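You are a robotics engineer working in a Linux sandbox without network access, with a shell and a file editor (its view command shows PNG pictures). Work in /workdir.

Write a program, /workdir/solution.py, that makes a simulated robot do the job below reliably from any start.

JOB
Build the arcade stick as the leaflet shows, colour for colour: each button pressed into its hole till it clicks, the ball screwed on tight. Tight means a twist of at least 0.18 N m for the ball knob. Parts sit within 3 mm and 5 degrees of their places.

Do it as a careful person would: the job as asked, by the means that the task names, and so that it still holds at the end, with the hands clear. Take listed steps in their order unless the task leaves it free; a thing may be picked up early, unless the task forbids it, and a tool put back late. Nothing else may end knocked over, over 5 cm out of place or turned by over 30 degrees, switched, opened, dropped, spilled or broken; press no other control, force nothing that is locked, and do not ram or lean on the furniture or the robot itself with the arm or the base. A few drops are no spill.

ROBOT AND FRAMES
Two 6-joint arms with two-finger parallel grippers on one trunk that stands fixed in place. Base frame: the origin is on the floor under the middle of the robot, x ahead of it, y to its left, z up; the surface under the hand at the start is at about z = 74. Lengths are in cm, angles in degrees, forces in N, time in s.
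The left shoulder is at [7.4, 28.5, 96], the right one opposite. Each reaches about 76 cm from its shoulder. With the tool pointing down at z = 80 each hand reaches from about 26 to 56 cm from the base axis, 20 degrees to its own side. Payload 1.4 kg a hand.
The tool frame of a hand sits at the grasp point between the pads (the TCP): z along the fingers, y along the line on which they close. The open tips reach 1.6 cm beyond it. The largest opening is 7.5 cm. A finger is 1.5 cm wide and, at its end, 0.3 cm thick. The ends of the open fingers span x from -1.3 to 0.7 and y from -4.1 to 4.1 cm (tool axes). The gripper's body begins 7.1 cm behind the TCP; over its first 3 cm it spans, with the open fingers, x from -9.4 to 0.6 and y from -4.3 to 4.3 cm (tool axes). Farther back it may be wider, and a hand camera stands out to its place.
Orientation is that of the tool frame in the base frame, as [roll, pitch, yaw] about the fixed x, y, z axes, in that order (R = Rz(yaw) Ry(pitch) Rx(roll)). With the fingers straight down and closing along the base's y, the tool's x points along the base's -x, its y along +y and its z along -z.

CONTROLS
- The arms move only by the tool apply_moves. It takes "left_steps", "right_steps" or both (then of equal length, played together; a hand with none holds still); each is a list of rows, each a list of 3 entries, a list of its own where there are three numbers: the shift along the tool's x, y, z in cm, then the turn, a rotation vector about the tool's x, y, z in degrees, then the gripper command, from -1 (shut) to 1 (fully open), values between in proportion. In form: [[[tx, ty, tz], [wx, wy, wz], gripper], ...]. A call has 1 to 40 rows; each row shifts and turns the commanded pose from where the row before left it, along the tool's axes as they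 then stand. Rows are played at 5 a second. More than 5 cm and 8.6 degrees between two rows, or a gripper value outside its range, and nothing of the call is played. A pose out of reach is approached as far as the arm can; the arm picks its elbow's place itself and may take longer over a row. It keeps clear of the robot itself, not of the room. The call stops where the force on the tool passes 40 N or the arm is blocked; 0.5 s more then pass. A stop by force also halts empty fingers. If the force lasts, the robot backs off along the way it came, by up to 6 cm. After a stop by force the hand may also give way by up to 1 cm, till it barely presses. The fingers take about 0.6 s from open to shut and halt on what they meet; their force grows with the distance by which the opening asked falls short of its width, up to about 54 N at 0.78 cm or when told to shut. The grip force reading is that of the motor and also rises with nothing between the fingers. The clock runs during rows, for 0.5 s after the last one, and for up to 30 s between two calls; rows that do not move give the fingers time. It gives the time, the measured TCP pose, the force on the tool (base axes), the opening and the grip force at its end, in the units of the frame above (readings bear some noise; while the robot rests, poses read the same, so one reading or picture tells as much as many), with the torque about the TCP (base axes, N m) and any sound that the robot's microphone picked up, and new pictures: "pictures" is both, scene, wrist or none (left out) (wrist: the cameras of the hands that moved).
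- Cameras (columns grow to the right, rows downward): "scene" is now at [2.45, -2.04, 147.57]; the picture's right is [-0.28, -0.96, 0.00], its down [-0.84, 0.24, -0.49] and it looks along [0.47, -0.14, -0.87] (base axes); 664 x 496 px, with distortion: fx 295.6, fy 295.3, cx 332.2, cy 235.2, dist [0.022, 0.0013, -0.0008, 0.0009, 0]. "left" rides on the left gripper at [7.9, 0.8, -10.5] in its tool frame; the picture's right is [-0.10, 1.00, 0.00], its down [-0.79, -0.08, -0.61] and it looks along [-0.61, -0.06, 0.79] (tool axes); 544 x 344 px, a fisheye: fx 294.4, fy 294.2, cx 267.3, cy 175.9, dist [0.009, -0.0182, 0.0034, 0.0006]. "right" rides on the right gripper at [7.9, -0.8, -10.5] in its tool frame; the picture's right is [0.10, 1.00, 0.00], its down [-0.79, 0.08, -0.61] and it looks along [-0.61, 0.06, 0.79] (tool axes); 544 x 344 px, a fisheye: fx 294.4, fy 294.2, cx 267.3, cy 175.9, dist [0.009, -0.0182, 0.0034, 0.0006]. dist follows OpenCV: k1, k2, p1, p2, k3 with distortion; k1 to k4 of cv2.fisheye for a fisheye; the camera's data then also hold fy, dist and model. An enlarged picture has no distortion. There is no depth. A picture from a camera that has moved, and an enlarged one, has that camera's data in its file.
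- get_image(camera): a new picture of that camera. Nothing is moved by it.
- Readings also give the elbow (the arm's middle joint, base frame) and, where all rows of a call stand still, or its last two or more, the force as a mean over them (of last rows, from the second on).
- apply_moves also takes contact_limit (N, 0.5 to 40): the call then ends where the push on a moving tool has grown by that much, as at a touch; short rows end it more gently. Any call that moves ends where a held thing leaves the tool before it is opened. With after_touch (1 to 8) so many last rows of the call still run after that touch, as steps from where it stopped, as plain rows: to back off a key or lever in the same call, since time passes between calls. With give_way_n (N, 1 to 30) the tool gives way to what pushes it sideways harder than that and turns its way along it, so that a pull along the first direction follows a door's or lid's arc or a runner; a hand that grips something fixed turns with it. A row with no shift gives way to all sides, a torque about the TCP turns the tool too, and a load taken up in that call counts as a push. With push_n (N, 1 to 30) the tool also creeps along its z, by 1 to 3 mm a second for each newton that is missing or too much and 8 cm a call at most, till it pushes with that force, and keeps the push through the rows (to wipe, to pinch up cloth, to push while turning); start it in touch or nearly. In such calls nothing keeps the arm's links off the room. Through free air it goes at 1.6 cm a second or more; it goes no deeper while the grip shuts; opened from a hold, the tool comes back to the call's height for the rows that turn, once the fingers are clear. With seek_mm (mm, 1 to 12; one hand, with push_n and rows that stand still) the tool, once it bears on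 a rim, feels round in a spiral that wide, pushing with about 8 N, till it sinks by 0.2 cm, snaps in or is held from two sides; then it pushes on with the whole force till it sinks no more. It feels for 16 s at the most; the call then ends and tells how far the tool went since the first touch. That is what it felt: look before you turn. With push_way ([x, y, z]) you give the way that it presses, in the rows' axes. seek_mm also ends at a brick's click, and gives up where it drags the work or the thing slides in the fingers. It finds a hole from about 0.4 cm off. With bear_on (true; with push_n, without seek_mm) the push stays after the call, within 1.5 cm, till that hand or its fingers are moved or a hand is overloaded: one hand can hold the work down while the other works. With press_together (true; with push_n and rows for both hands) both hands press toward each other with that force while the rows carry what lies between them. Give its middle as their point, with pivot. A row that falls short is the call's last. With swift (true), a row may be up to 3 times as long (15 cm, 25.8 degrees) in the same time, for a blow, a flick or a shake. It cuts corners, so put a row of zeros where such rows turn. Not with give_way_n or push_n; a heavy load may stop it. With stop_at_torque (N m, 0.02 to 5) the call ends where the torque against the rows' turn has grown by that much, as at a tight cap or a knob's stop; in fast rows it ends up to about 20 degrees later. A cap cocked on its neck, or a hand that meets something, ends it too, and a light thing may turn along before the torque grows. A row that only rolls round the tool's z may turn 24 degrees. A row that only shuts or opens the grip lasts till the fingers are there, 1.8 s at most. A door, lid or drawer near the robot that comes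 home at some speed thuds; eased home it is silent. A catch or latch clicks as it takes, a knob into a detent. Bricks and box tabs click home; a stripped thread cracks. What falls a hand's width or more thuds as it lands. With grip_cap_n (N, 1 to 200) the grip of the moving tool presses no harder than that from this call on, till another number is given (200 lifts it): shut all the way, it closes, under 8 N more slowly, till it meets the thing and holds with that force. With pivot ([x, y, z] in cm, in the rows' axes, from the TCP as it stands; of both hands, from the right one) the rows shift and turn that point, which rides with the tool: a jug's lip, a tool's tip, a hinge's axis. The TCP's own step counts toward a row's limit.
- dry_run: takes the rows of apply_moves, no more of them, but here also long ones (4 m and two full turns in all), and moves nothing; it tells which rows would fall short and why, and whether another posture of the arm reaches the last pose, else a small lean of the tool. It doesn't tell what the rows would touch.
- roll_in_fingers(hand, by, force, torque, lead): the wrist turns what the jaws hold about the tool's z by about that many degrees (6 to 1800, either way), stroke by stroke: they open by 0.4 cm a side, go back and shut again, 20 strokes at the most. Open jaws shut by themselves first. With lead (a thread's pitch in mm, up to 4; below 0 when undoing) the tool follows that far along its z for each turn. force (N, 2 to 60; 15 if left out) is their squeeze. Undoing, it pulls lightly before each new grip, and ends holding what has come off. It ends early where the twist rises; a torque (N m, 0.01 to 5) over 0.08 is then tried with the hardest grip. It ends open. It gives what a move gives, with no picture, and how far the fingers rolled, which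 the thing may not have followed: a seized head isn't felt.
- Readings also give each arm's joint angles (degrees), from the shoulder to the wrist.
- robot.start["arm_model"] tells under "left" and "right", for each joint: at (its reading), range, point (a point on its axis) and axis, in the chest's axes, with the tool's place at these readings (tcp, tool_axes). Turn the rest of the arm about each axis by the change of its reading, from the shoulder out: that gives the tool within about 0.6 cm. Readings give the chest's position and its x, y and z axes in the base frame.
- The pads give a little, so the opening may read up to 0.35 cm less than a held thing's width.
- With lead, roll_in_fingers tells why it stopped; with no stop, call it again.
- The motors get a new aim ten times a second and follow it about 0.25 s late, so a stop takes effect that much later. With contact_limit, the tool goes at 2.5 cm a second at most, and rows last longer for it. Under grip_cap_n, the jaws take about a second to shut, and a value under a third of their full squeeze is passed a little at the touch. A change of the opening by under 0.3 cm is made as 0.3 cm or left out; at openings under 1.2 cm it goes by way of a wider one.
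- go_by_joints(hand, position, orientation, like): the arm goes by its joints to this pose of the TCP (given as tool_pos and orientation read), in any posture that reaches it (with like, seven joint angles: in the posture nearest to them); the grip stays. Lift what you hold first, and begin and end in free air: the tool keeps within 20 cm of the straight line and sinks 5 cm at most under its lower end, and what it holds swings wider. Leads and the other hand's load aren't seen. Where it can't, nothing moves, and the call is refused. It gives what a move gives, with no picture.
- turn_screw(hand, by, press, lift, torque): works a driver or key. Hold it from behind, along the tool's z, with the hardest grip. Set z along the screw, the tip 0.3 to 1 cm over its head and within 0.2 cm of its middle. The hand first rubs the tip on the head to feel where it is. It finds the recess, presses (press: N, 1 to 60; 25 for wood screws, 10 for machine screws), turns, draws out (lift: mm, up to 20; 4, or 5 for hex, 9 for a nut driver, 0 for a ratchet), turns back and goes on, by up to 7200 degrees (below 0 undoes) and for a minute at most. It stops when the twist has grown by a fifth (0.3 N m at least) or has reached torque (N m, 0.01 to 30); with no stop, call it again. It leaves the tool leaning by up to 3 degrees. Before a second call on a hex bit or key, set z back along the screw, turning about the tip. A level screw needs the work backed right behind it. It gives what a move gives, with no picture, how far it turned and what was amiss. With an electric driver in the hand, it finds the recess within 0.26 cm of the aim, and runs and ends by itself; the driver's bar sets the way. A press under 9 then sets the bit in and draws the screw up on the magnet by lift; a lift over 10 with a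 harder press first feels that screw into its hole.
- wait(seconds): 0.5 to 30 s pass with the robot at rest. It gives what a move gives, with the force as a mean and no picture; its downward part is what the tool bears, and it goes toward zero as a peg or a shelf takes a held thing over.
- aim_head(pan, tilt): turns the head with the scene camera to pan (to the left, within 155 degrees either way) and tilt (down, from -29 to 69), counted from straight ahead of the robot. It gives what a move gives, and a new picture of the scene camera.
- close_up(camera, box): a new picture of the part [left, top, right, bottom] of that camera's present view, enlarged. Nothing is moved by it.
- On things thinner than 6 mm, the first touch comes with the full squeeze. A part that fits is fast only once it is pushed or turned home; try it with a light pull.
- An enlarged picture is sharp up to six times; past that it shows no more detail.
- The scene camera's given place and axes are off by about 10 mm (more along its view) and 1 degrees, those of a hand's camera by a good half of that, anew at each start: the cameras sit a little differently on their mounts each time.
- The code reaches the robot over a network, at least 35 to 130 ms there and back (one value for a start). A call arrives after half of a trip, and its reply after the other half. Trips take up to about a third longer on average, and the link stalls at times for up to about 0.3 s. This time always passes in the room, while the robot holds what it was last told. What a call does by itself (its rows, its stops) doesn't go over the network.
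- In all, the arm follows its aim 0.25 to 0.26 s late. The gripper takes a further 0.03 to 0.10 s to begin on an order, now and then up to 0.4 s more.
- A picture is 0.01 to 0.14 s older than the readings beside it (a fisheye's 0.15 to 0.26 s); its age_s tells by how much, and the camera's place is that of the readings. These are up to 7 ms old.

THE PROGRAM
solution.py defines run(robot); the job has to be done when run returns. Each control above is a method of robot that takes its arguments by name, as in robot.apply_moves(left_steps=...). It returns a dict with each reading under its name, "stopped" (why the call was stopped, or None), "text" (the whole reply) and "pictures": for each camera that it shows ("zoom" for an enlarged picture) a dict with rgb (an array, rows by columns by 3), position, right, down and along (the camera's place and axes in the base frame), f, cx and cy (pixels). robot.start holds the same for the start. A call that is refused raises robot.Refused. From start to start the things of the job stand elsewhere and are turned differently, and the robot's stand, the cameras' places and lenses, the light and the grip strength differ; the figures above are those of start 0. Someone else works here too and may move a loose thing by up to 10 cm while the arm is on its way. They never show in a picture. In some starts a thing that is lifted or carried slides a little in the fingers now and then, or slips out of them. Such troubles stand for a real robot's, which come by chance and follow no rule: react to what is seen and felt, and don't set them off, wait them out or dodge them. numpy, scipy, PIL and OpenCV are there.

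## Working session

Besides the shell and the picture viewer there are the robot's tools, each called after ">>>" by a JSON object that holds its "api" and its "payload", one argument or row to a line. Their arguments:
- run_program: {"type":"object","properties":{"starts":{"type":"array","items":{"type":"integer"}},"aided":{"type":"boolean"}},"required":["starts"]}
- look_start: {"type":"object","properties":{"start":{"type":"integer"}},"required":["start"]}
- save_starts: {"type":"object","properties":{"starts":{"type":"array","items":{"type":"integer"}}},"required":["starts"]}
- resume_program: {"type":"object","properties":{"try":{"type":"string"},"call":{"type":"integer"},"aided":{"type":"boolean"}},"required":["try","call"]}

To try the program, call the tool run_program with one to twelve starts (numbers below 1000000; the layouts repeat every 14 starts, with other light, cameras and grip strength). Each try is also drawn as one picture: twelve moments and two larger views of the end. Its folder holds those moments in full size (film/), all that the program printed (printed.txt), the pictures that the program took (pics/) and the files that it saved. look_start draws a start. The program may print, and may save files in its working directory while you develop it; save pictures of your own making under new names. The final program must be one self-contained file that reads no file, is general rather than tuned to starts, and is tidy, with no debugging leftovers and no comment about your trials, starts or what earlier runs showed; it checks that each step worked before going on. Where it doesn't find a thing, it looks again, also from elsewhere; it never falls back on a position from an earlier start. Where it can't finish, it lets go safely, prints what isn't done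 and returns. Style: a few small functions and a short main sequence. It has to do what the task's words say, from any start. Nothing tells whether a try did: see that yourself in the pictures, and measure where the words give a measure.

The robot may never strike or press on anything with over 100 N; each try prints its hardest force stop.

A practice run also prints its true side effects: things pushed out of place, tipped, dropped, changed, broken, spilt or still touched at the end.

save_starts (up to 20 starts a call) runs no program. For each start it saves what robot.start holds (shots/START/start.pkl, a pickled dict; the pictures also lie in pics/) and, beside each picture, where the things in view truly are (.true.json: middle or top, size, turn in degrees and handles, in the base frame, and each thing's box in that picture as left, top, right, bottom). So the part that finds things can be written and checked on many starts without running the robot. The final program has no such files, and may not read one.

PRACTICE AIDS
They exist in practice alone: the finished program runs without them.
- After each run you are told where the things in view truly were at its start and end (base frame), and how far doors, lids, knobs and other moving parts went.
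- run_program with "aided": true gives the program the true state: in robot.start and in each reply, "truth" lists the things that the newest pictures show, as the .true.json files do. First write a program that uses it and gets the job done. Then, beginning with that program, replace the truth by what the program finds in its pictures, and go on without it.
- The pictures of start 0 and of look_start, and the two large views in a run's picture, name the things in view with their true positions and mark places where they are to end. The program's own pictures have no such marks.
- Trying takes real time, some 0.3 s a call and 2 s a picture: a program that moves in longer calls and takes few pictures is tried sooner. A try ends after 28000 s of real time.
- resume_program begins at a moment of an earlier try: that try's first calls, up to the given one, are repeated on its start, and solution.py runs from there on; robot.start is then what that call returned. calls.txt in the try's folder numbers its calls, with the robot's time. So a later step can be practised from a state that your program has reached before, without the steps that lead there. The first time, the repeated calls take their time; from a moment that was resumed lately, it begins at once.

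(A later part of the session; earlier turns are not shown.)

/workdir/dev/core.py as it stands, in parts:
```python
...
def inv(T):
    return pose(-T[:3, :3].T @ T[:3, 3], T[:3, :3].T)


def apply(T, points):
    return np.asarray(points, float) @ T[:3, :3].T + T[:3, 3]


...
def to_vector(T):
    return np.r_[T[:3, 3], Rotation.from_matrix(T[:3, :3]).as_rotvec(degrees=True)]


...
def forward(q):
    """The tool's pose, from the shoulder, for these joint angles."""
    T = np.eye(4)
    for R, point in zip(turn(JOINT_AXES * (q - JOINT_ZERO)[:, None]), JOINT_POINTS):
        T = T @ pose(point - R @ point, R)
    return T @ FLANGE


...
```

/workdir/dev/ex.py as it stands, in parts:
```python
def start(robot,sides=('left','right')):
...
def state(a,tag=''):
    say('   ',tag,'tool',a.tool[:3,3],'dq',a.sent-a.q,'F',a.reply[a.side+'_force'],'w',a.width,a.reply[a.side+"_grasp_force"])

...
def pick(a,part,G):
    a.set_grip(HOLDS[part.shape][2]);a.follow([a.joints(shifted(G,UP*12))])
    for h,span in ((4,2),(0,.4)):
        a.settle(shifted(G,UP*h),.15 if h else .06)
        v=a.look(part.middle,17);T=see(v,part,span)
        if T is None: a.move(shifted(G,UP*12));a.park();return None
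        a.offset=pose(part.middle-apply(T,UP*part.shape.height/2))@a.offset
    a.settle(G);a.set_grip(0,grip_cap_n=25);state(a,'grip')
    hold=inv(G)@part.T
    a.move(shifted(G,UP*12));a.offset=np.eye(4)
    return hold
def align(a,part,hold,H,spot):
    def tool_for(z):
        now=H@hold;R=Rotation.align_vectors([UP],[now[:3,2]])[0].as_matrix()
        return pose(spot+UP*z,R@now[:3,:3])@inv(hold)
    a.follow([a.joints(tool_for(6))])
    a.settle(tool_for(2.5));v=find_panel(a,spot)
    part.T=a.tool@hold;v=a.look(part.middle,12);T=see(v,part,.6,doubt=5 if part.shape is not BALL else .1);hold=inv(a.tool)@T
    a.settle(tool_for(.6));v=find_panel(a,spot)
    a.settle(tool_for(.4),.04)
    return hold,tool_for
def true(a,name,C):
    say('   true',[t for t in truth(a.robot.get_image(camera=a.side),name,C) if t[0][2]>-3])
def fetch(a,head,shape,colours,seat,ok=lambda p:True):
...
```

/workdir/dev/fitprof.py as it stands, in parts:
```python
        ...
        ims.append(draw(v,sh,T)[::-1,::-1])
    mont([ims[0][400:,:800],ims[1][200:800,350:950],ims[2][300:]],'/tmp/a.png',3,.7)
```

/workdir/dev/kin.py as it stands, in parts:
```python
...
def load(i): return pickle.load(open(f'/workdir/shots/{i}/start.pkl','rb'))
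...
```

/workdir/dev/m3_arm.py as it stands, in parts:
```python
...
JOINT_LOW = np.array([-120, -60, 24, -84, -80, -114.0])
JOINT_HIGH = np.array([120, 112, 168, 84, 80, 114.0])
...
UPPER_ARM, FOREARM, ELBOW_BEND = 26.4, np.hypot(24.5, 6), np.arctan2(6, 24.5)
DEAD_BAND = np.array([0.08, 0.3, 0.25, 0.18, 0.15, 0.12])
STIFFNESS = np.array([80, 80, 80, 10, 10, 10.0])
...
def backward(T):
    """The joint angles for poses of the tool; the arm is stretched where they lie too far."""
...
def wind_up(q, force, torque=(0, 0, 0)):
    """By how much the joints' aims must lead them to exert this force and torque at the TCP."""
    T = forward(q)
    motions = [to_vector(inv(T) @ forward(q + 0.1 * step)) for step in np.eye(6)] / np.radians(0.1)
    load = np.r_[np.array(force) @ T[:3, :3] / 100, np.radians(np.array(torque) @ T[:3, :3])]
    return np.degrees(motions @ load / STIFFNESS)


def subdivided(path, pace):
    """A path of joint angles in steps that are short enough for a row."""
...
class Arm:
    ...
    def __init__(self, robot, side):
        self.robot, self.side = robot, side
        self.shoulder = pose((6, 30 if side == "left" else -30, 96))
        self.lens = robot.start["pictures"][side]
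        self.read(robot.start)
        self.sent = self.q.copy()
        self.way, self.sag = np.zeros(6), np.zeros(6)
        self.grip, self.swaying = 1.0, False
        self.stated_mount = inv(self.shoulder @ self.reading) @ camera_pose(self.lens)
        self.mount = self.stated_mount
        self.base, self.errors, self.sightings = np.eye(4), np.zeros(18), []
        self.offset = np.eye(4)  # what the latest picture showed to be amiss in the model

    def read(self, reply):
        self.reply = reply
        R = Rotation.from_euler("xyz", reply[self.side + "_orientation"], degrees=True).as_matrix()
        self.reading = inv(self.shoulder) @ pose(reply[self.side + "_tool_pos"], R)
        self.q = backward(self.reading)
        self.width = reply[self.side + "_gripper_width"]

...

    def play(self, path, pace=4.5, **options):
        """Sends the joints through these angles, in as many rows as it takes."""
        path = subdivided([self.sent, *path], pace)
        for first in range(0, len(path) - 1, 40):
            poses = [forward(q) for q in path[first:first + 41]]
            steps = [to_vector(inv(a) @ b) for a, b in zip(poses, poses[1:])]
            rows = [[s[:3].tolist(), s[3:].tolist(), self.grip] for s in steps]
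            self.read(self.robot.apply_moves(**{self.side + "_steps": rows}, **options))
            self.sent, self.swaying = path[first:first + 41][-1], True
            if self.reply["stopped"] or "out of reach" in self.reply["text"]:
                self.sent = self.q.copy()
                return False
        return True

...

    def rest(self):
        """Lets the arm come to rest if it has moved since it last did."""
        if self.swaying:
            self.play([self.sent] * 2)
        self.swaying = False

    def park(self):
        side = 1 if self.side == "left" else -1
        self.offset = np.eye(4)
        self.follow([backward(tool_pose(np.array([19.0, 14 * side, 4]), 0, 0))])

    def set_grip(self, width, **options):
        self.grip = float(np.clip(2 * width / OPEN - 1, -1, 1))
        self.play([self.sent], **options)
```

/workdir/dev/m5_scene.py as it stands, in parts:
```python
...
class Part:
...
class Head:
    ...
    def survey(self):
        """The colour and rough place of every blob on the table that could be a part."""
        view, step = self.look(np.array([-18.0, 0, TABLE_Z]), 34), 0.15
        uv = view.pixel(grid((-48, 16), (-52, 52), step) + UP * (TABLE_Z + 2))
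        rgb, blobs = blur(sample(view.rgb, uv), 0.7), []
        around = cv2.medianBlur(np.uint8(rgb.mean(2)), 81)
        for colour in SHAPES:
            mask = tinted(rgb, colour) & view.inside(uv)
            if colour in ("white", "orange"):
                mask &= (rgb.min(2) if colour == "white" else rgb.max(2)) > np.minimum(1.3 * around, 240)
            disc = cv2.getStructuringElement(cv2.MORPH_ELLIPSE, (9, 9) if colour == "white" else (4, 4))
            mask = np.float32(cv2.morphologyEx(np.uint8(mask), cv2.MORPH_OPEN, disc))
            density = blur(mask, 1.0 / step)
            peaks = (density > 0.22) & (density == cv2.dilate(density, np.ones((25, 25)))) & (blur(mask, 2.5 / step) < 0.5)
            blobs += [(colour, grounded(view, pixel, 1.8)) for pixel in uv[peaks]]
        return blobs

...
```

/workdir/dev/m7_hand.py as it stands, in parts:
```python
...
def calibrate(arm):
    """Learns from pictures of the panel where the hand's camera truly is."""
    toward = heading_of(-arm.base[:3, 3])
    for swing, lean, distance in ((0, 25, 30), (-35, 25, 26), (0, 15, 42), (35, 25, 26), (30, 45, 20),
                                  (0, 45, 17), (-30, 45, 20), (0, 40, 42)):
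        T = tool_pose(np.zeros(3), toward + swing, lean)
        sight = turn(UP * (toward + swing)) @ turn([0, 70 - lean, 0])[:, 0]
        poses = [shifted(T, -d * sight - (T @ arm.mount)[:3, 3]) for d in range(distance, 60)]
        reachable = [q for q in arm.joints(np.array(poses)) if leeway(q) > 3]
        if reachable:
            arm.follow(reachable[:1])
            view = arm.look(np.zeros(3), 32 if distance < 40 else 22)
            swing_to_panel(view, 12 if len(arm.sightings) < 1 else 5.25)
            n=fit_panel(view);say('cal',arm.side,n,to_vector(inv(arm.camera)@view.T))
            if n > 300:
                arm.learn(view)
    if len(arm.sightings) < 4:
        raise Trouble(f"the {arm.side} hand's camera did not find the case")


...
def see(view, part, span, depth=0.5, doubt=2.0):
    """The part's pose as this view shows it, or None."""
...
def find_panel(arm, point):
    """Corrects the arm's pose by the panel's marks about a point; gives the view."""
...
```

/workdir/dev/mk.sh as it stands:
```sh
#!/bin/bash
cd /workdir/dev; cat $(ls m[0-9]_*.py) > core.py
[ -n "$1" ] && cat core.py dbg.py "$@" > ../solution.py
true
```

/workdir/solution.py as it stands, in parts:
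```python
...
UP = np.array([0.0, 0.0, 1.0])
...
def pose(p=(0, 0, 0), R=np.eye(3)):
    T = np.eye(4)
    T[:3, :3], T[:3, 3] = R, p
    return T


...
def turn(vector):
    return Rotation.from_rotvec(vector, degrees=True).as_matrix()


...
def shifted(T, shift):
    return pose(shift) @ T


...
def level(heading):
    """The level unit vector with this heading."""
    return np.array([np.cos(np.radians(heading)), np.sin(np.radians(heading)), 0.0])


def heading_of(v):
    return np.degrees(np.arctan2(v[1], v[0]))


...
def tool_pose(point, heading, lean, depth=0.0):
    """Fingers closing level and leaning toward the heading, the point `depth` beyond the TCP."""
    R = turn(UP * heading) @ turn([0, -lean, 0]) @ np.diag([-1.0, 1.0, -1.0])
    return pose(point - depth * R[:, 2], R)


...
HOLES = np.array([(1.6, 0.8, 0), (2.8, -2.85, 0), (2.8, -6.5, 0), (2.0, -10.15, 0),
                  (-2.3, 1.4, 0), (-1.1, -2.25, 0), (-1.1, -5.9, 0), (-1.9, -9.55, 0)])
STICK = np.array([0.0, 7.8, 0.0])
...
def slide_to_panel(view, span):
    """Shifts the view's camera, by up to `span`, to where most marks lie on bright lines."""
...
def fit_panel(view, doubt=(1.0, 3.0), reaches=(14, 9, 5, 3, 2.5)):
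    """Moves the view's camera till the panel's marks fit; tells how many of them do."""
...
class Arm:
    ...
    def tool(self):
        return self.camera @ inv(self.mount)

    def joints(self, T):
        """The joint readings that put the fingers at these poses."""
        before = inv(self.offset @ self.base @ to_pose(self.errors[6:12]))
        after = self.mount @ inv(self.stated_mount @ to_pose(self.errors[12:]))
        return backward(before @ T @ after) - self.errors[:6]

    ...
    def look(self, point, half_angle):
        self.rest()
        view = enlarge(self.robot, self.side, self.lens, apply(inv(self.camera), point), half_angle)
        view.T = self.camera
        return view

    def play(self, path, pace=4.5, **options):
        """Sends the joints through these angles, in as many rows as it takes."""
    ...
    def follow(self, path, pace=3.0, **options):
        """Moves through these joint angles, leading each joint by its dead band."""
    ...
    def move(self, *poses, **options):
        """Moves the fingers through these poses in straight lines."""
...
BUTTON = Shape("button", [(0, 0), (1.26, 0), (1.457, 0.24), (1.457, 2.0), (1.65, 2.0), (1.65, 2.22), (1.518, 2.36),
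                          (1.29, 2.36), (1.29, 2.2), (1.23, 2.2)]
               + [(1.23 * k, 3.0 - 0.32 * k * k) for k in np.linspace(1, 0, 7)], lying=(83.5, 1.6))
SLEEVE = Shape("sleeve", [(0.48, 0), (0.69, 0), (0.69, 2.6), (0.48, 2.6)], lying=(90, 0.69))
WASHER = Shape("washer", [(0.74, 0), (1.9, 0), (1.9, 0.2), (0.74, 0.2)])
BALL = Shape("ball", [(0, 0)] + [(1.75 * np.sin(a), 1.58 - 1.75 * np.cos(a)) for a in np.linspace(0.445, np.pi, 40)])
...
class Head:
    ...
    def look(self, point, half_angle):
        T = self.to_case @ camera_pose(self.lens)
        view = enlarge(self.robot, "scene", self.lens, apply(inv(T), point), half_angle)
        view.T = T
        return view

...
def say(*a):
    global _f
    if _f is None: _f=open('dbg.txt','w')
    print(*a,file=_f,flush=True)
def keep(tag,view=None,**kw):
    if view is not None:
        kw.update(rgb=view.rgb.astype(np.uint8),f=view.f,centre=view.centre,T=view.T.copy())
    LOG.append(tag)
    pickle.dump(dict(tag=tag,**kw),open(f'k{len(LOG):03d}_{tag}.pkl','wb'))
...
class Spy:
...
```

>>> {"api": "run_program", "payload": {
  "starts": [0,5]
}}

```text
start 0: the program ran to its end; ended at 159 s after 183 calls; force stops 0; side effects: none; picture: runs/015_start0/film.png
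truly, at the start (base frame, cm): arcade stick case middle [58.0, -12.0, 79.2], turned -90.0 degrees; shaft sleeve middle [39.8, 0.3, 75.3], turned -46.0 degrees; dust washer middle [51.2, 12.0, 75.8], turned -90.0 degrees; arcade button middle [52.1, -38.9, 76.3], turned -165.0 degrees; arcade button middle [32.5, -2.1, 75.4], turned -154.0 degrees; arcade button middle [35.3, -16.0, 75.4], turned 177.0 degrees; arcade button middle [32.7, -8.4, 75.4], turned -164.0 degrees; arcade button middle [43.4, -42.2, 75.4], turned -12.0 degrees; arcade button middle [32.9, 16.4, 75.4], turned -71.0 degrees; arcade button middle [31.0, 6.2, 75.4], turned 93.0 degrees; arcade button middle [34.7, -37.7, 75.4], turned 161.0 degrees; ball knob middle [35.6, -27.7, 75.7], turned -142.0 degrees; arcade stick work board middle [57.2, -12.0, 74.8], turned -90.0 degrees
truly, at the end (base frame, cm): arcade stick case middle [58.0, -12.0, 79.2], turned -90.0 degrees; shaft sleeve middle [39.8, 0.3, 75.3], turned -46.0 degrees; dust washer middle [51.2, 12.0, 75.8], turned -90.0 degrees; arcade button middle [52.1, -38.9, 76.3], turned -165.0 degrees; arcade button middle [32.5, -2.1, 75.4], turned -154.0 degrees; arcade button middle [35.3, -16.0, 75.4], turned 177.0 degrees; arcade button middle [32.7, -8.4, 75.4], turned -164.0 degrees; arcade button middle [43.4, -42.2, 75.4], turned -12.0 degrees; arcade button middle [32.9, 16.4, 75.4], turned -71.0 degrees; arcade button middle [31.0, 6.2, 75.4], turned 93.0 degrees; arcade button middle [34.7, -37.7, 75.4], turned 161.0 degrees; ball knob middle [35.6, -27.7, 75.7], turned -142.0 degrees; arcade stick work board middle [57.2, -12.0, 74.8], turned -90.0 degrees; arcade stick leaflet middle [84.7, -11.0, 87.3], turned -90.0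 degrees; teal t-shirt middle [60.2, 32.0, 75.1], its own corners (two of the hem, then the upper outer ends) [[44.5, 27.4, 74.9], [44.5, 36.6, 75.0], [54.7, 42.0, 75.0], [54.7, 21.9, 75.0]], the middle of its top edge [41.9, 32.0, 74.2], 28% lying open

start 5: the program ran to its end; ended at 159 s after 183 calls; force stops 0; side effects: none; picture: runs/015_start5/film.png
truly, at the start (base frame, cm): arcade stick case middle [58.0, -2.0, 79.2], turned -90.0 degrees; shaft sleeve middle [31.5, 23.0, 75.3], turned 140.0 degrees; dust washer middle [51.2, 22.0, 75.8], turned -90.0 degrees; arcade button middle [33.8, -23.3, 75.4], turned 29.0 degrees; arcade button middle [35.3, -3.0, 75.4], turned 152.0 degrees; arcade button middle [30.6, 3.4, 75.4], turned 178.0 degrees; arcade button middle [29.3, 13.2, 75.4], turned 37.0 degrees; arcade button middle [37.8, -13.7, 75.4], turned -83.0 degrees; arcade button middle [44.0, 1.2, 76.3], turned -90.0 degrees; arcade button middle [45.1, 20.4, 76.3], turned 71.0 degrees; arcade button middle [30.8, -9.2, 75.4], turned 117.0 degrees; ball knob middle [51.1, -27.0, 76.6], turned 116.0 degrees; arcade stick work board middle [57.2, -2.0, 74.8], turned -90.0 degrees
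truly, at the end (base frame, cm): arcade stick case middle [58.0, -2.0, 79.2], turned -90.0 degrees; shaft sleeve middle [31.5, 23.0, 75.3], turned 140.0 degrees; dust washer middle [51.2, 22.0, 75.8], turned -90.0 degrees; arcade button middle [33.8, -23.3, 75.4], turned 29.0 degrees; arcade button middle [35.3, -3.0, 75.4], turned 152.0 degrees; arcade button middle [30.6, 3.4, 75.4], turned 178.0 degrees; arcade button middle [29.3, 13.2, 75.4], turned 37.0 degrees; arcade button middle [37.8, -13.7, 75.4], turned -83.0 degrees; arcade button middle [44.0, 1.2, 76.3], turned -90.0 degrees; arcade button middle [45.1, 20.4, 76.3], turned 71.0 degrees; arcade button middle [30.8, -9.2, 75.4], turned 117.0 degrees; ball knob middle [51.1, -27.0, 76.6], turned 116.0 degrees; arcade stick work board middle [57.2, -2.0, 74.8], turned -90.0 degrees; arcade stick leaflet middle [85.0, 5.6, 87.3], turned -88.0 degrees; teal t-shirt middle [60.2, 42.0, 75.1], its own corners (two of the hem, then the upper outer ends) [[44.5, 37.4, 74.9], [44.5, 46.6, 75.0], [54.7, 52.0, 75.0], [54.7, 31.9, 75.0]], the middle of its top edge [41.9, 42.0, 74.2], 28% lying open
```

```bash
cd /workdir/dev; cat > f1p.py <<'EOF'
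from core import *
import pickle,glob,sys
import matplotlib;matplotlib.use('Agg');import matplotlib.pyplot as P
np.set_printoptions(precision=2,suppress=True,linewidth=200)
fs=sorted(glob.glob('../runs/015*/k*_fr.pkl'))
fig,ax=P.subplots(4,9,figsize=(22,11));r=0
for f in fs:
    out=pickle.load(open(f,'rb'))['out']
    for lean in (16,44):
        o=[x for x in out if x[0]==lean];S=np.array([x[1] for x in o]);Q=np.array([x[2] for x in o]);Q2=np.array([x[3] for x in o])
        for j in range(6):
            ax[r,j].plot(S[:,j]-S[0,j],Q[:,j]-S[0,j],'.-');ax[r,j].plot(S[:,j]-S[0,j],Q2[:,j]-S[0,j],'r.',ms=3);ax[r,j].plot(S[:,j]-S[0,j],S[:,j]-S[0,j],'k:')
        E=np.array([apply(x[4][1]@inv(x[4][0]),x[5][:3,3])-x[5][:3,3] for x in o if x[4]]);K=[x[1][0]-S[0,0] for x in o if x[4]]
        for j in range(3): ax[r,6+j].plot(K,E[:,j],'.-')
        r+=1
P.tight_layout();P.savefig('/tmp/a.png',dpi=75)
EOF
python3 f1p.py; grep -v ^cal ../runs/015*/dbg.txt
```

```text
../runs/015_start0/dbg.txt:   keys {'right_mean force', 'left_mean force'}
../runs/015_start0/dbg.txt:tips 0.9852941176470589 [ 0.18  0.32  0.04  0.11  0.32 -0.36]
../runs/015_start0/dbg.txt:[ 9.57 59.63 45.18 63.2   0.05 -0.71]
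../runs/015_start0/dbg.txt:[19.13 45.51 78.21 14.13 -0.45 -1.83]
../runs/015_start5/dbg.txt:   keys {'right_mean force', 'left_mean force'}
../runs/015_start5/dbg.txt:tips 0.9705882352941176 [ 0.24  0.41 -0.21  0.16 -0.28  0.03]
../runs/015_start5/dbg.txt:[19.53 73.37 24.91 70.62  0.41  6.11]
../runs/015_start5/dbg.txt:[27.63 54.18 64.26 19.26  0.75  6.26]Traceback (most recent call last):
  File "/workdir/dev/f1p.py", line 3, in <module>
    import matplotlib;matplotlib.use('Agg');import matplotlib.pyplot as P
    ^^^^^^^^^^^^^^^^^
ModuleNotFoundError: No module named 'matplotlib'
```

```bash
cd /workdir/dev; cat > plot.py <<'EOF'
import cv2,numpy as np
COL=[(200,0,0),(0,0,220),(0,150,0),(0,0,0),(200,0,200),(0,160,200)]
def panel(series,title='',w=240,h=200):
    im=np.full((h,w,3),255,np.uint8)
    X=np.concatenate([np.asarray(s[0],float) for s in series]);Y=np.concatenate([np.asarray(s[1],float) for s in series])
    x0,x1,y0,y1=X.min(),X.max()+1e-9,Y.min(),Y.max()+1e-9
    f=lambda x,y:np.int32(np.c_[8+(np.asarray(x)-x0)/(x1-x0)*(w-16),h-18-(np.asarray(y)-y0)/(y1-y0)*(h-36)])
    if y0<0<y1: cv2.polylines(im,[f([x0,x1],[0,0])],False,(200,200,200))
    for s,c in zip(series,COL):
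        p=f(s[0],s[1])
        if len(s)<3: cv2.polylines(im,[p],False,c,1,cv2.LINE_AA)
        for a in p: cv2.circle(im,tuple(int(v) for v in a),2,c,-1)
    cv2.putText(im,f'{title} y {y0:.2f}..{y1:.2f}',(2,12),0,.42,(0,0,0));cv2.putText(im,f'x {x0:.2f}..{x1:.2f}',(2,h-4),0,.42,(0,0,0))
    cv2.rectangle(im,(0,0),(w-1,h-1),(150,150,150));return im
def sheet(rows,f='/tmp/a.png'): cv2.imwrite(f,np.vstack([np.hstack(r) for r in rows]))
EOF
cat > f1p.py <<'EOF'
from core import *
from plot import *
import pickle,glob,sys
rows=[]
for f in sorted(glob.glob('../runs/015*/k*_fr.pkl')):
    out=pickle.load(open(f,'rb'))['out']
    for lean in (16,44):
        o=[x for x in out if x[0]==lean];S=np.array([x[1] for x in o]);Q=np.array([x[2] for x in o]);Q2=np.array([x[3] for x in o])
        row=[panel([(S[:,j]-S[0,j],Q[:,j]-S[0,j]),(S[3::4,j]-S[0,j],Q2[3::4,j]-S[0,j],0)],f'j{j}') for j in range(6)]
        E=np.array([apply(x[4][1]@inv(x[4][0]),x[5][:3,3])-x[5][:3,3] for x in o if x[4]]);K=[x[1][0]-S[0,0] for x in o if x[4]]
        row.append(panel([(K,E[:,j]) for j in range(3)],'cam err'));rows.append(row)
sheet(rows)
EOF
python3 f1p.py
```

```text
(no output)
```

View /tmp/a.png

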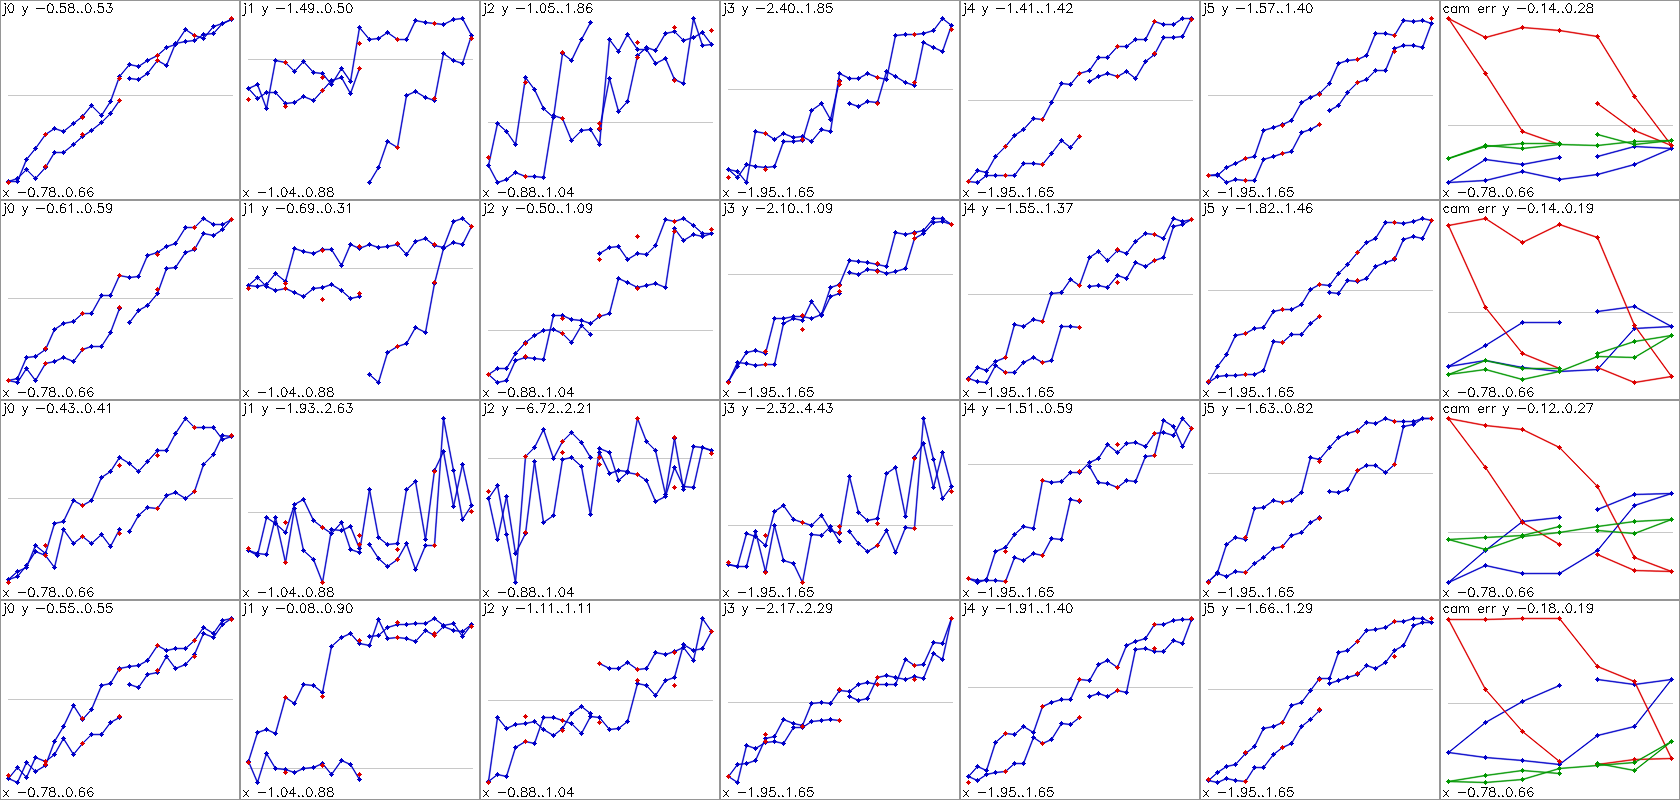

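```bash
cd /workdir/dev; cat > f2.py <<'EOF'
def run(robot):
    robot=Spy(robot)
    arms,head=start(robot,('right',))
    a=arms['right'];rng=np.random.default_rng(0)
    for spot,lean in ((HOLES[7],28),(HOLES[0],44)):
      for n,mode in ((2,'fast'),(4,'slow')):
        T0=tool_pose(spot+UP*5,heading_of(spot-a.base[:3,3]),lean);a.follow([a.joints(shifted(T0,UP*4))])
        lead=np.zeros(6);say(lean,mode)
        for i in range(7):
            T=shifted(T0,np.r_[rng.uniform(-.3,.3,2),0])
            q=a.joints(T);up=a.joints(shifted(T,UP*2))-q;side=np.array([1,0,0,0,1.5,1.5])
            path=[q+up+side]*2+[q+up*(1-k/(2*n))+side*max(0,1-k/n) for k in range(1,2*n+1)]+[q]*2
            a.play([p+lead for p in path]);a.swaying=False
            e=a.tool[:3,3]-T[:3,3];l=a.sent-a.q
            v=a.look(spot,32);b=v.T;slide_to_panel(v,1.2);m=fit_panel(v,(.4,1),(8,5,3,2.5))
            say('  err',e,'cam',apply(v.T@inv(b),T[:3,3])-T[:3,3],'lead',l,'up',up[1:4] if i==0 else '')
            lead=l if i==0 else lead+.5*(l-lead)
        a.move(shifted(T,UP*4))
EOF
./mk.sh ex.py f2.py; python3 -m py_compile ../solution.py && echo ok
```

```text
ok
```

>>> {"api": "run_program", "payload": {
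  "starts": [5],
  "aided": true
}}

```text
start 5: the program ran to its end; ended at 140 s after 97 calls; force stops 0; side effects: none; picture: runs/016_start5/film.png
truly, at the start (base frame, cm): arcade stick case middle [58.0, -2.0, 79.2], turned -90.0 degrees; shaft sleeve middle [31.5, 23.0, 75.3], turned 140.0 degrees; dust washer middle [51.2, 22.0, 75.8], turned -90.0 degrees; arcade button middle [33.8, -23.3, 75.4], turned 29.0 degrees; arcade button middle [35.3, -3.0, 75.4], turned 152.0 degrees; arcade button middle [30.6, 3.4, 75.4], turned 178.0 degrees; arcade button middle [29.3, 13.2, 75.4], turned 37.0 degrees; arcade button middle [37.8, -13.7, 75.4], turned -83.0 degrees; arcade button middle [44.0, 1.2, 76.3], turned -90.0 degrees; arcade button middle [45.1, 20.4, 76.3], turned 71.0 degrees; arcade button middle [30.8, -9.2, 75.4], turned 117.0 degrees; ball knob middle [51.1, -27.0, 76.6], turned 116.0 degrees; arcade stick work board middle [57.2, -2.0, 74.8], turned -90.0 degrees
truly, at the end (base frame, cm): arcade stick case middle [58.0, -2.0, 79.2], turned -90.0 degrees; shaft sleeve middle [31.5, 23.0, 75.3], turned 140.0 degrees; dust washer middle [51.2, 22.0, 75.8], turned -90.0 degrees; arcade button middle [33.8, -23.3, 75.4], turned 29.0 degrees; arcade button middle [35.3, -3.0, 75.4], turned 152.0 degrees; arcade button middle [30.6, 3.4, 75.4], turned 178.0 degrees; arcade button middle [29.3, 13.2, 75.4], turned 37.0 degrees; arcade button middle [37.8, -13.7, 75.4], turned -83.0 degrees; arcade button middle [44.0, 1.2, 76.3], turned -90.0 degrees; arcade button middle [45.1, 20.4, 76.3], turned 71.0 degrees; arcade button middle [30.8, -9.2, 75.4], turned 117.0 degrees; ball knob middle [51.1, -27.0,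 76.6], turned 116.0 degrees; arcade stick work board middle [57.2, -2.0, 74.8], turned -90.0 degrees; arcade stick leaflet middle [85.0, 5.6, 87.3], turned -88.0 degrees; teal t-shirt middle [60.2, 42.0, 75.1], its own corners (two of the hem, then the upper outer ends) [[44.5, 37.4, 74.9], [44.5, 46.6, 75.0], [54.7, 52.0, 75.0], [54.7, 31.9, 75.0]], the middle of its top edge [41.9, 42.0, 74.2], 28% lying open
```

```bash
cd /workdir; grep -v '^cal' runs/016*/dbg.txt | cut -c1-200
```

```text
   keys {'right_mean force', 'left_mean force'}
tips 0.9558823529411765 [ 0.24  0.41 -0.21  0.14 -0.17  0.03]
28 fast
  err [0.08 0.3  0.75] cam [-0.03  0.19  0.03] lead [-0.16  0.53  0.62 -0.57 -0.3  -0.09] up [-0.99 -2.83  3.83]
  err [-0.23 -0.04 -0.53] cam [-0.03  0.23 -0.01] lead [-0.23  0.34 -0.14 -0.11 -0.12 -0.42] up 
  err [-0.    0.08  0.43] cam [-0.05  0.25  0.01] lead [-0.24  1.05 -0.02 -0.26 -0.33 -0.16] up 
  err [0.12 0.02 0.4 ] cam [-0.05  0.21  0.01] lead [-0.19  0.88  0.72 -0.82 -0.3  -0.14] up 
  err [ 0.01 -0.04 -0.1 ] cam [-0.04  0.25  0.01] lead [-0.18  0.87  0.04 -0.13 -0.23 -0.13] up 
  err [-0.04  0.01 -0.15] cam [-0.03  0.21  0.01] lead [-0.19  0.68  0.2  -0.32 -0.31 -0.31] up 
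  err [-0.08  0.04 -0.2 ] cam [-0.04  0.22  0.  ] lead [-0.3   0.73 -0.17  0.01 -0.09 -0.48] up 
28 slow
  err [-0.06  0.35  0.77] cam [-0.    0.22  0.02] lead [-0.23  0.96 -0.17 -0.1  -0.32 -0.41] up [-0.99 -2.84  3.83]
  err [0.1  0.02 0.12] cam [-0.04  0.22  0.03] lead [-0.21  0.8   0.39 -0.47 -0.32 -0.46] up 
  err [-0.04 -0.02 -0.67] cam [-0.03  0.22 -0.01] lead [-0.25 -0.09  0.53 -0.41 -0.26 -0.38] up 
  err [-0.1  -0.04 -0.54] cam [-0.03  0.22 -0.02] lead [-0.27 -0.23  0.37 -0.36 -0.17 -0.44] up 
  err [0.09 0.01 0.43] cam [-0.06  0.24  0.02] lead [-0.15  0.64  0.17 -0.19 -0.55 -0.1 ] up 
  err [0.14 0.13 0.46] cam [-0.05  0.22  0.  ] lead [-0.25  0.5   0.96 -0.77 -0.43 -0.53] up 
  err [-0.    0.04  0.21] cam [-0.04  0.23  0.02] lead [-0.33  0.74  0.48 -0.49 -0.19 -0.45] up 
44 fast
  err [-0.01  0.56  0.94] cam [-0.12  0.19 -0.06] lead [-0.38  0.54  0.78 -0.57 -0.17 -0.53] up [-1.28 -2.27  3.55]
  err [ 0.04 -0.15  0.13] cam [-0.11  0.18 -0.07] lead [-0.27  0.76  0.64 -0.61 -0.05 -0.53] up 
  err [ 0.06 -0.04 -0.27] cam [-0.12  0.19 -0.06] lead [-0.23  0.31  0.74 -0.34 -0.3  -0.35] up 
  err [ 0.04 -0.   -0.  ] cam [-0.12  0.19 -0.07] lead [-0.28  0.4   0.87 -0.51 -0.21 -0.09] up 
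  err [0.02 0.01 0.08] cam [-0.12  0.18 -0.07] lead [-0.28  0.39  1.11 -0.81 -0.22 -0.15] up 
  err [-0.1  -0.14 -0.3 ] cam [-0.11  0.17 -0.08] lead [-0.14  0.61 -0.11  0.22 -0.41 -0.42] up 
  err [-0.01  0.05 -0.14] cam [-0.12  0.19 -0.09] lead [-0.26  0.16  0.9  -0.6  -0.32 -0.25] up 
44 slow
  err [-0.11  0.41  0.9 ] cam [-0.12  0.17 -0.07] lead [-0.27  0.9   0.07 -0.33 -0.32 -0.38] up [-1.3  -2.24  3.54]
  err [0.22 0.04 0.18] cam [-0.12  0.17 -0.08] lead [-0.19  0.47  1.29 -1.06 -0.42 -0.27] up 
  err [-0.08 -0.06 -0.71] cam [-0.11  0.21 -0.09] lead [-0.21  0.    0.58 -0.45 -0.36 -0.47] up 
  err [-0.08 -0.04 -0.37] cam [-0.14  0.17 -0.1 ] lead [-0.19  0.03  0.53 -0.51 -0.48 -0.37] up 
  err [0.01 0.01 0.05] cam [-0.12  0.15 -0.11] lead [-0.23  0.46  0.    0.1  -0.38 -0.24] up 
  err [0.05 0.06 0.41] cam [-0.13  0.18 -0.08] lead [-0.24  0.54  0.76 -0.75 -0.4  -0.26] up 
  err [-0.11 -0.11 -0.56] cam [-0.12  0.18 -0.11] lead [-0.23  0.06  0.17 -0.22 -0.22 -0.35] up 
```

```bash
cd /workdir/dev; cat > f1q.py <<'EOF'
from core import *
import pickle,glob,sys
np.set_printoptions(precision=2,suppress=True,linewidth=200)
for f in sorted(glob.glob('../runs/015*/k*_fr.pkl')):
    out=pickle.load(open(f,'rb'))['out']
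    for lean in (16,44):
        o=[x for x in out if x[0]==lean]
        Q=np.array([x[3] for x in o]);idx=[i for i,x in enumerate(o) if x[4]]
        def res(x,show=False):
            b=np.abs(np.r_[x[0],0,0,x[1],x[2],x[3]]);l=Q[0]-b;r=[]
            for i,s in enumerate(o):
                l=np.clip(l,Q[i]-b,Q[i]+b)
                if s[4] and i>4:
                    tool=s[5];mount=inv(tool)@s[4][0]
                    T=tool@inv(forward(Q[i]))@forward(l)
                    d=to_vector(inv(T)@s[4][1]@inv(mount));r.append(d)
            r=np.array(r);r-=r.mean(0)
            if show: return r.std(0)
            return (r/[.02,.02,.02,.08,.08,.08]).ravel()
        x=least_squares(res,[.15,.05,.1,.1]).x
        print(lean,abs(x),res(x,1),res(np.zeros(4),1),res([.18,0,0,0],1))
EOF
python3 f1q.py
```

```text
16 [0.13 0.   0.09 0.03] [0.02 0.02 0.01 0.05 0.05 0.03] [0.02 0.13 0.01 0.12 0.05 0.09] [0.02 0.03 0.01 0.09 0.05 0.08]
44 [0.13 0.04 0.09 0.04] [0.02 0.01 0.02 0.03 0.04 0.02] [0.02 0.14 0.02 0.14 0.04 0.07] [0.02 0.04 0.02 0.05 0.04 0.06]
16 [0.18 0.   0.11 0.04] [0.01 0.02 0.02 0.1  0.03 0.04] [0.03 0.16 0.02 0.14 0.03 0.1 ] [0.01 0.04 0.02 0.11 0.03 0.05]
44 [0.15 0.01 0.07 0.04] [0.02 0.01 0.02 0.05 0.02 0.02] [0.02 0.15 0.02 0.13 0.03 0.06] [0.02 0.03 0.01 0.07 0.03 0.04]
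```

```bash
cd /workdir/dev; cp m3_arm.py old_m3_arm.txt; python3 - <<'EOF'
s=open('m3_arm.py').read()
s=s.replace("DEAD_BAND = np.array([0.08, 0.3, 0.25, 0.18, 0.15, 0.12])","DEAD_BAND, BACKLASH = np.array([0.2, 0.5, 0.4, 0.3, 0.25, 0.25]), np.array([0.15, 0, 0, 0, 0.09, 0.04])")
s=s.replace('''        self.read(robot.start)
        self.sent = self.q.copy()
        self.way, self.sag = np.zeros(6), np.zeros(6)
''','''        self.q = np.zeros(6)
        self.read(robot.start)
        self.sent = self.q.copy()
''')
s=s.replace('''        self.q = backward(self.reading)
''','''        motors = backward(self.reading)
        self.q = np.clip(self.q, motors - BACKLASH, motors + BACKLASH)
''')
old=s[s.index('    def play(self'):s.index('    def rest(self')]
new='''    def play(self, path, pace=3.0, **options):
        """Sends the joints' aims through these angles; tells whether nothing stopped them."""
        path = subdivided([self.sent, *np.clip(path, JOINT_LOW, JOINT_HIGH)], pace)
        for first in range(0, len(path) - 1, 40):
            aims = path[first:first + 41]
            steps = [to_vector(inv(forward(a)) @ forward(b)) for a, b in zip(aims, aims[1:])]
            rows = [[s[:3].tolist(), s[3:].tolist(), self.grip] for s in steps]
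            for aim in aims:
                self.q = np.clip(self.q, aim - 1.0, aim + 1.0)
            self.read(self.robot.apply_moves(**{self.side + "_steps": rows}, **options))
            self.sent, self.swaying = aims[-1], True
            if self.reply["stopped"] or "out of reach" in self.reply["text"]:
                self.sent = self.q.copy()
                return False
        return True

    def move(self, *poses, **options):
        """Moves the fingers through these poses in straight lines."""
        start, path = self.tool, []
        for T in poses:
            shift, spin = T[:3, 3] - start[:3, 3], to_vector(inv(start) @ T)[3:]
            count = int(max(np.linalg.norm(shift) / 2.5, np.linalg.norm(spin) / 4.5)) + 1
            path += [self.joints(shifted(start, shift * k) @ pose(R=turn(spin * k))) for k in np.arange(1, count + 1) / count]
            start = T
        return self.play(path, **options)

    def nudge(self, *shifts):
        """Shifts the aim; each shift counts from where the aim is now."""
        return self.play([backward(shifted(forward(self.sent), shift @ self.base[:3, :3])) for shift in shifts])

    @property
    def lead(self):
        """How far the aim lies beyond the fingers."""
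        return self.base[:3, :3] @ (forward(self.sent) - forward(self.q))[:3, 3]

    def settle(self, T, tolerance=(0.12, 0.12, 0.2)):
        """Moves the fingers to a pose in free air and corrects what the joints' friction leaves."""
        self.move(T)
        for n in range(14):
            error = T[:3, 3] - self.tool[:3, 3]
            if (abs(error) < tolerance).all():
                break
            self.nudge(np.clip(0.8 * error, -0.3, 0.3))
        say('    settle',n,error)

'''
s=s.replace(old,new)
s=s.replace("self.follow([backward(tool_pose(np.array([19.0","self.play([backward(tool_pose(np.array([19.0")
open('m3_arm.py','w').write(s)
s=open('m7_hand.py').read().replace('arm.follow(','arm.play(');open('m7_hand.py','w').write(s)
s=open('m5_scene.py').read().replace("(density > 0.22)","(density > (0.1 if colour == 'blue' else 0.22))");open('m5_scene.py','w').write(s)
s=open('ex.py').read().replace('a.follow(','a.play(').replace("a.settle(shifted(G,UP*h),.15 if h else .06)","a.settle(shifted(G,UP*h),(.4,.4,.8) if h else (.2,.2,.2))").replace("a.settle(G);","a.settle(G,(.2,.2,.15));")
old=s[s.index("    a.settle(tool_for(2.5))"):s.index("def true(")]
s=s.replace(old,'''    a.settle(tool_for(1.5),(.3,.3,.6));v=find_panel(a,spot)
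    part.T=a.tool@hold;v=a.look(part.middle,12);T=see(v,part,.6,doubt=5 if part.shape is not BALL else .1);hold=inv(a.tool)@T
    a.settle(tool_for(.6),(.15,.15,.3));v=find_panel(a,spot)
    return hold,tool_for
''')
open('ex.py','w').write(s)
EOF
cat > e12.py <<'EOF'
import traceback
def feel_down(a,hold,goal):
    radius=0;last=np.inf
    for n in range(40):
        err=goal-(a.tool@hold)[:3,3]
        say('     n',n,'r',round(radius,2),'foot',-err,'lead',a.lead,'Fz',a.reply[a.side+'_force'][2],a.reply[a.side+'_grasp_force'])
        if err[2]>-.1: return True
        pushing=a.lead[2]<-2.0
        radius=radius+.1 if pushing and -err[2]>last-.1 else max(radius-.1,0)
        if radius>1.05: return False
        last=-err[2]
        step=np.r_[np.clip(.7*err[:2],-.2,.2),0 if pushing else -.25]
        a.nudge(*[step+radius*level(h) for h in range(0,361,90) if radius],step)
def run(robot):
    C=np.array([t for t in robot.start['truth'] if 'case' in t['name']][0]['centre'],float);C[2]=80
    robot=Spy(robot)
    arms,head=start(robot)
    a=arms['right']
    for hole,col in ((2,'green'),(3,'white')):
      try:
        spot=HOLES[hole];part,hold,H=fetch(a,head,BUTTON,(col,),spot-UP*.9,lambda p:p[0]<-12);c=part.colour;hold,tool_for=align(a,part,hold,H,spot)
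        feel_down(a,hold,spot-UP*.8);state(a,'in');a.set_grip(4.0);state(a,'open');a.move(shifted(a.tool,UP*3));a.set_grip(0,grip_cap_n=200)
        v=find_panel(a,spot);T=see(v,Part(BUTTON,c,pose(spot-UP*2)),.3);true(a,'button',C)
        P=pose(spot+UP*1.0,H[:3,:3])@pose([-.45,0,-1.6])
        a.settle(shifted(P,UP*.2),(.2,.2,.3));q=a.joints(P)
        for f in (5,8,10,12,14,16,18,20,22,24):
            ok=a.play([q+wind_up(q,-f*UP)]*3)
            if 'heard' in a.reply or not ok: break
        state(a,f'f{f}')
        a.play([q],pace=2)
        a.move(shifted(P,UP*6));a.park()
      except Exception: say(traceback.format_exc());a.park()
    a=arms['left']
    for shape,colour,top,low in ((SLEEVE,'blue',3.5,1.2),(WASHER,'orange',3.5,1.2)):
      try:
        spot=STICK+UP*top;part,hold,H=fetch(a,head,shape,(colour,),STICK+UP*low,lambda p:p[1]>-10);hold,tool_for=align(a,part,hold,H,spot)
        keep('over',a.look(STICK+UP*3.5,16))
        feel_down(a,hold,STICK+UP*low)
        keep('in',a.look(STICK+UP*2,16));true(a,shape.name,C)
        a.set_grip(2*shape.radius+1);state(a,'open');a.move(shifted(a.tool,UP*3));keep('released',a.look(STICK+UP*2,16));true(a,shape.name,C)
        a.move(shifted(a.tool,UP*5));a.park()
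      except Exception: say(traceback.format_exc());a.park()
    a=arms['right']
    spot=STICK+UP*3.5;part,hold,H=fetch(a,head,BALL,('blue',),STICK+UP*2.6,lambda p:p[1]<-10);hold,tool_for=align(a,part,hold,H,spot)
    keep('over',a.look(STICK+UP*3.5,16))
    for i in range(10):
        err=spot-(a.tool@hold)[:3,3];say('   ball',-err,a.lead);a.nudge(np.r_[.7*err[:2],-.25])
    keep('on',a.look(STICK+UP*3.5,16));true(a,'ball',C)
    keep('arm',arms={s:{k:v for k,v in vars(b).items() if k not in('robot','reply','lens')} for s,b in arms.items()},hold=hold,H=H,n=robot.n)
EOF
./mk.sh ex.py e12.py; python3 -m py_compile ../solution.py && echo ok
```

```text
ok
```

>>> {"api": "run_program", "payload": {
  "starts": [0],
  "aided": true
}}

```text
start 0: the program ran to its end; ended at 265 s after 240 calls; force stops 0; side effects: arcade washer is still touched; arcade ball is still touched; picture: runs/017_start0/film.png
truly, at the start (base frame, cm): arcade stick case middle [58.0, -12.0, 79.2], turned -90.0 degrees; shaft sleeve middle [39.8, 0.3, 75.3], turned -46.0 degrees; dust washer middle [51.2, 12.0, 75.8], turned -90.0 degrees; arcade button middle [52.1, -38.9, 76.3], turned -165.0 degrees; arcade button middle [32.5, -2.1, 75.4], turned -154.0 degrees; arcade button middle [35.3, -16.0, 75.4], turned 177.0 degrees; arcade button middle [32.7, -8.4, 75.4], turned -164.0 degrees; arcade button middle [43.4, -42.2, 75.4], turned -12.0 degrees; arcade button middle [32.9, 16.4, 75.4], turned -71.0 degrees; arcade button middle [31.0, 6.2, 75.4], turned 93.0 degrees; arcade button middle [34.7, -37.7, 75.4], turned 161.0 degrees; ball knob middle [35.6, -27.7, 75.7], turned -142.0 degrees; arcade stick work board middle [57.2, -12.0, 74.8], turned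 -90.0 degrees
truly, at the end (base frame, cm): arcade stick case middle [58.0, -12.0, 79.2], turned -90.0 degrees; shaft sleeve middle [39.8, 0.3, 75.3], turned -46.0 degrees; dust washer middle [25.8, 43.5, 99.4], turned -70.0 degrees; arcade button middle [52.1, -38.9, 76.3], turned -165.0 degrees; arcade button middle [32.5, -2.1, 75.4], turned -154.0 degrees; arcade button middle [60.8, -18.5, 79.3], turned 162.0 degrees; arcade button middle [60.0, -22.1, 79.3], turned 166.0 degrees; arcade button middle [43.4, -42.2, 75.4], turned -12.0 degrees; arcade button middle [32.9, 16.4, 75.4], turned -71.0 degrees; arcade button middle [31.0, 6.2, 75.4], turned 93.0 degrees; arcade button middle [34.7, -37.7, 75.4], turned 161.0 degrees; ball knob middle [58.0, -4.2, 84.7], turned -118.0 degrees; arcade stick work board middle [57.2, -12.0, 74.8], turned -90.0 degrees; arcade stick leaflet middle [84.7, -11.0, 87.3], turned -90.0 degrees; teal t-shirt middle [60.2, 32.0, 75.1], its own corners (two of the hem, then the upper outer ends) [[44.5, 27.4, 74.9], [44.5, 36.6, 75.0], [54.7, 42.0, 75.0], [54.7, 21.9, 75.0]], the middle of its top edge [41.9, 32.0, 74.2], 28% lying open
```

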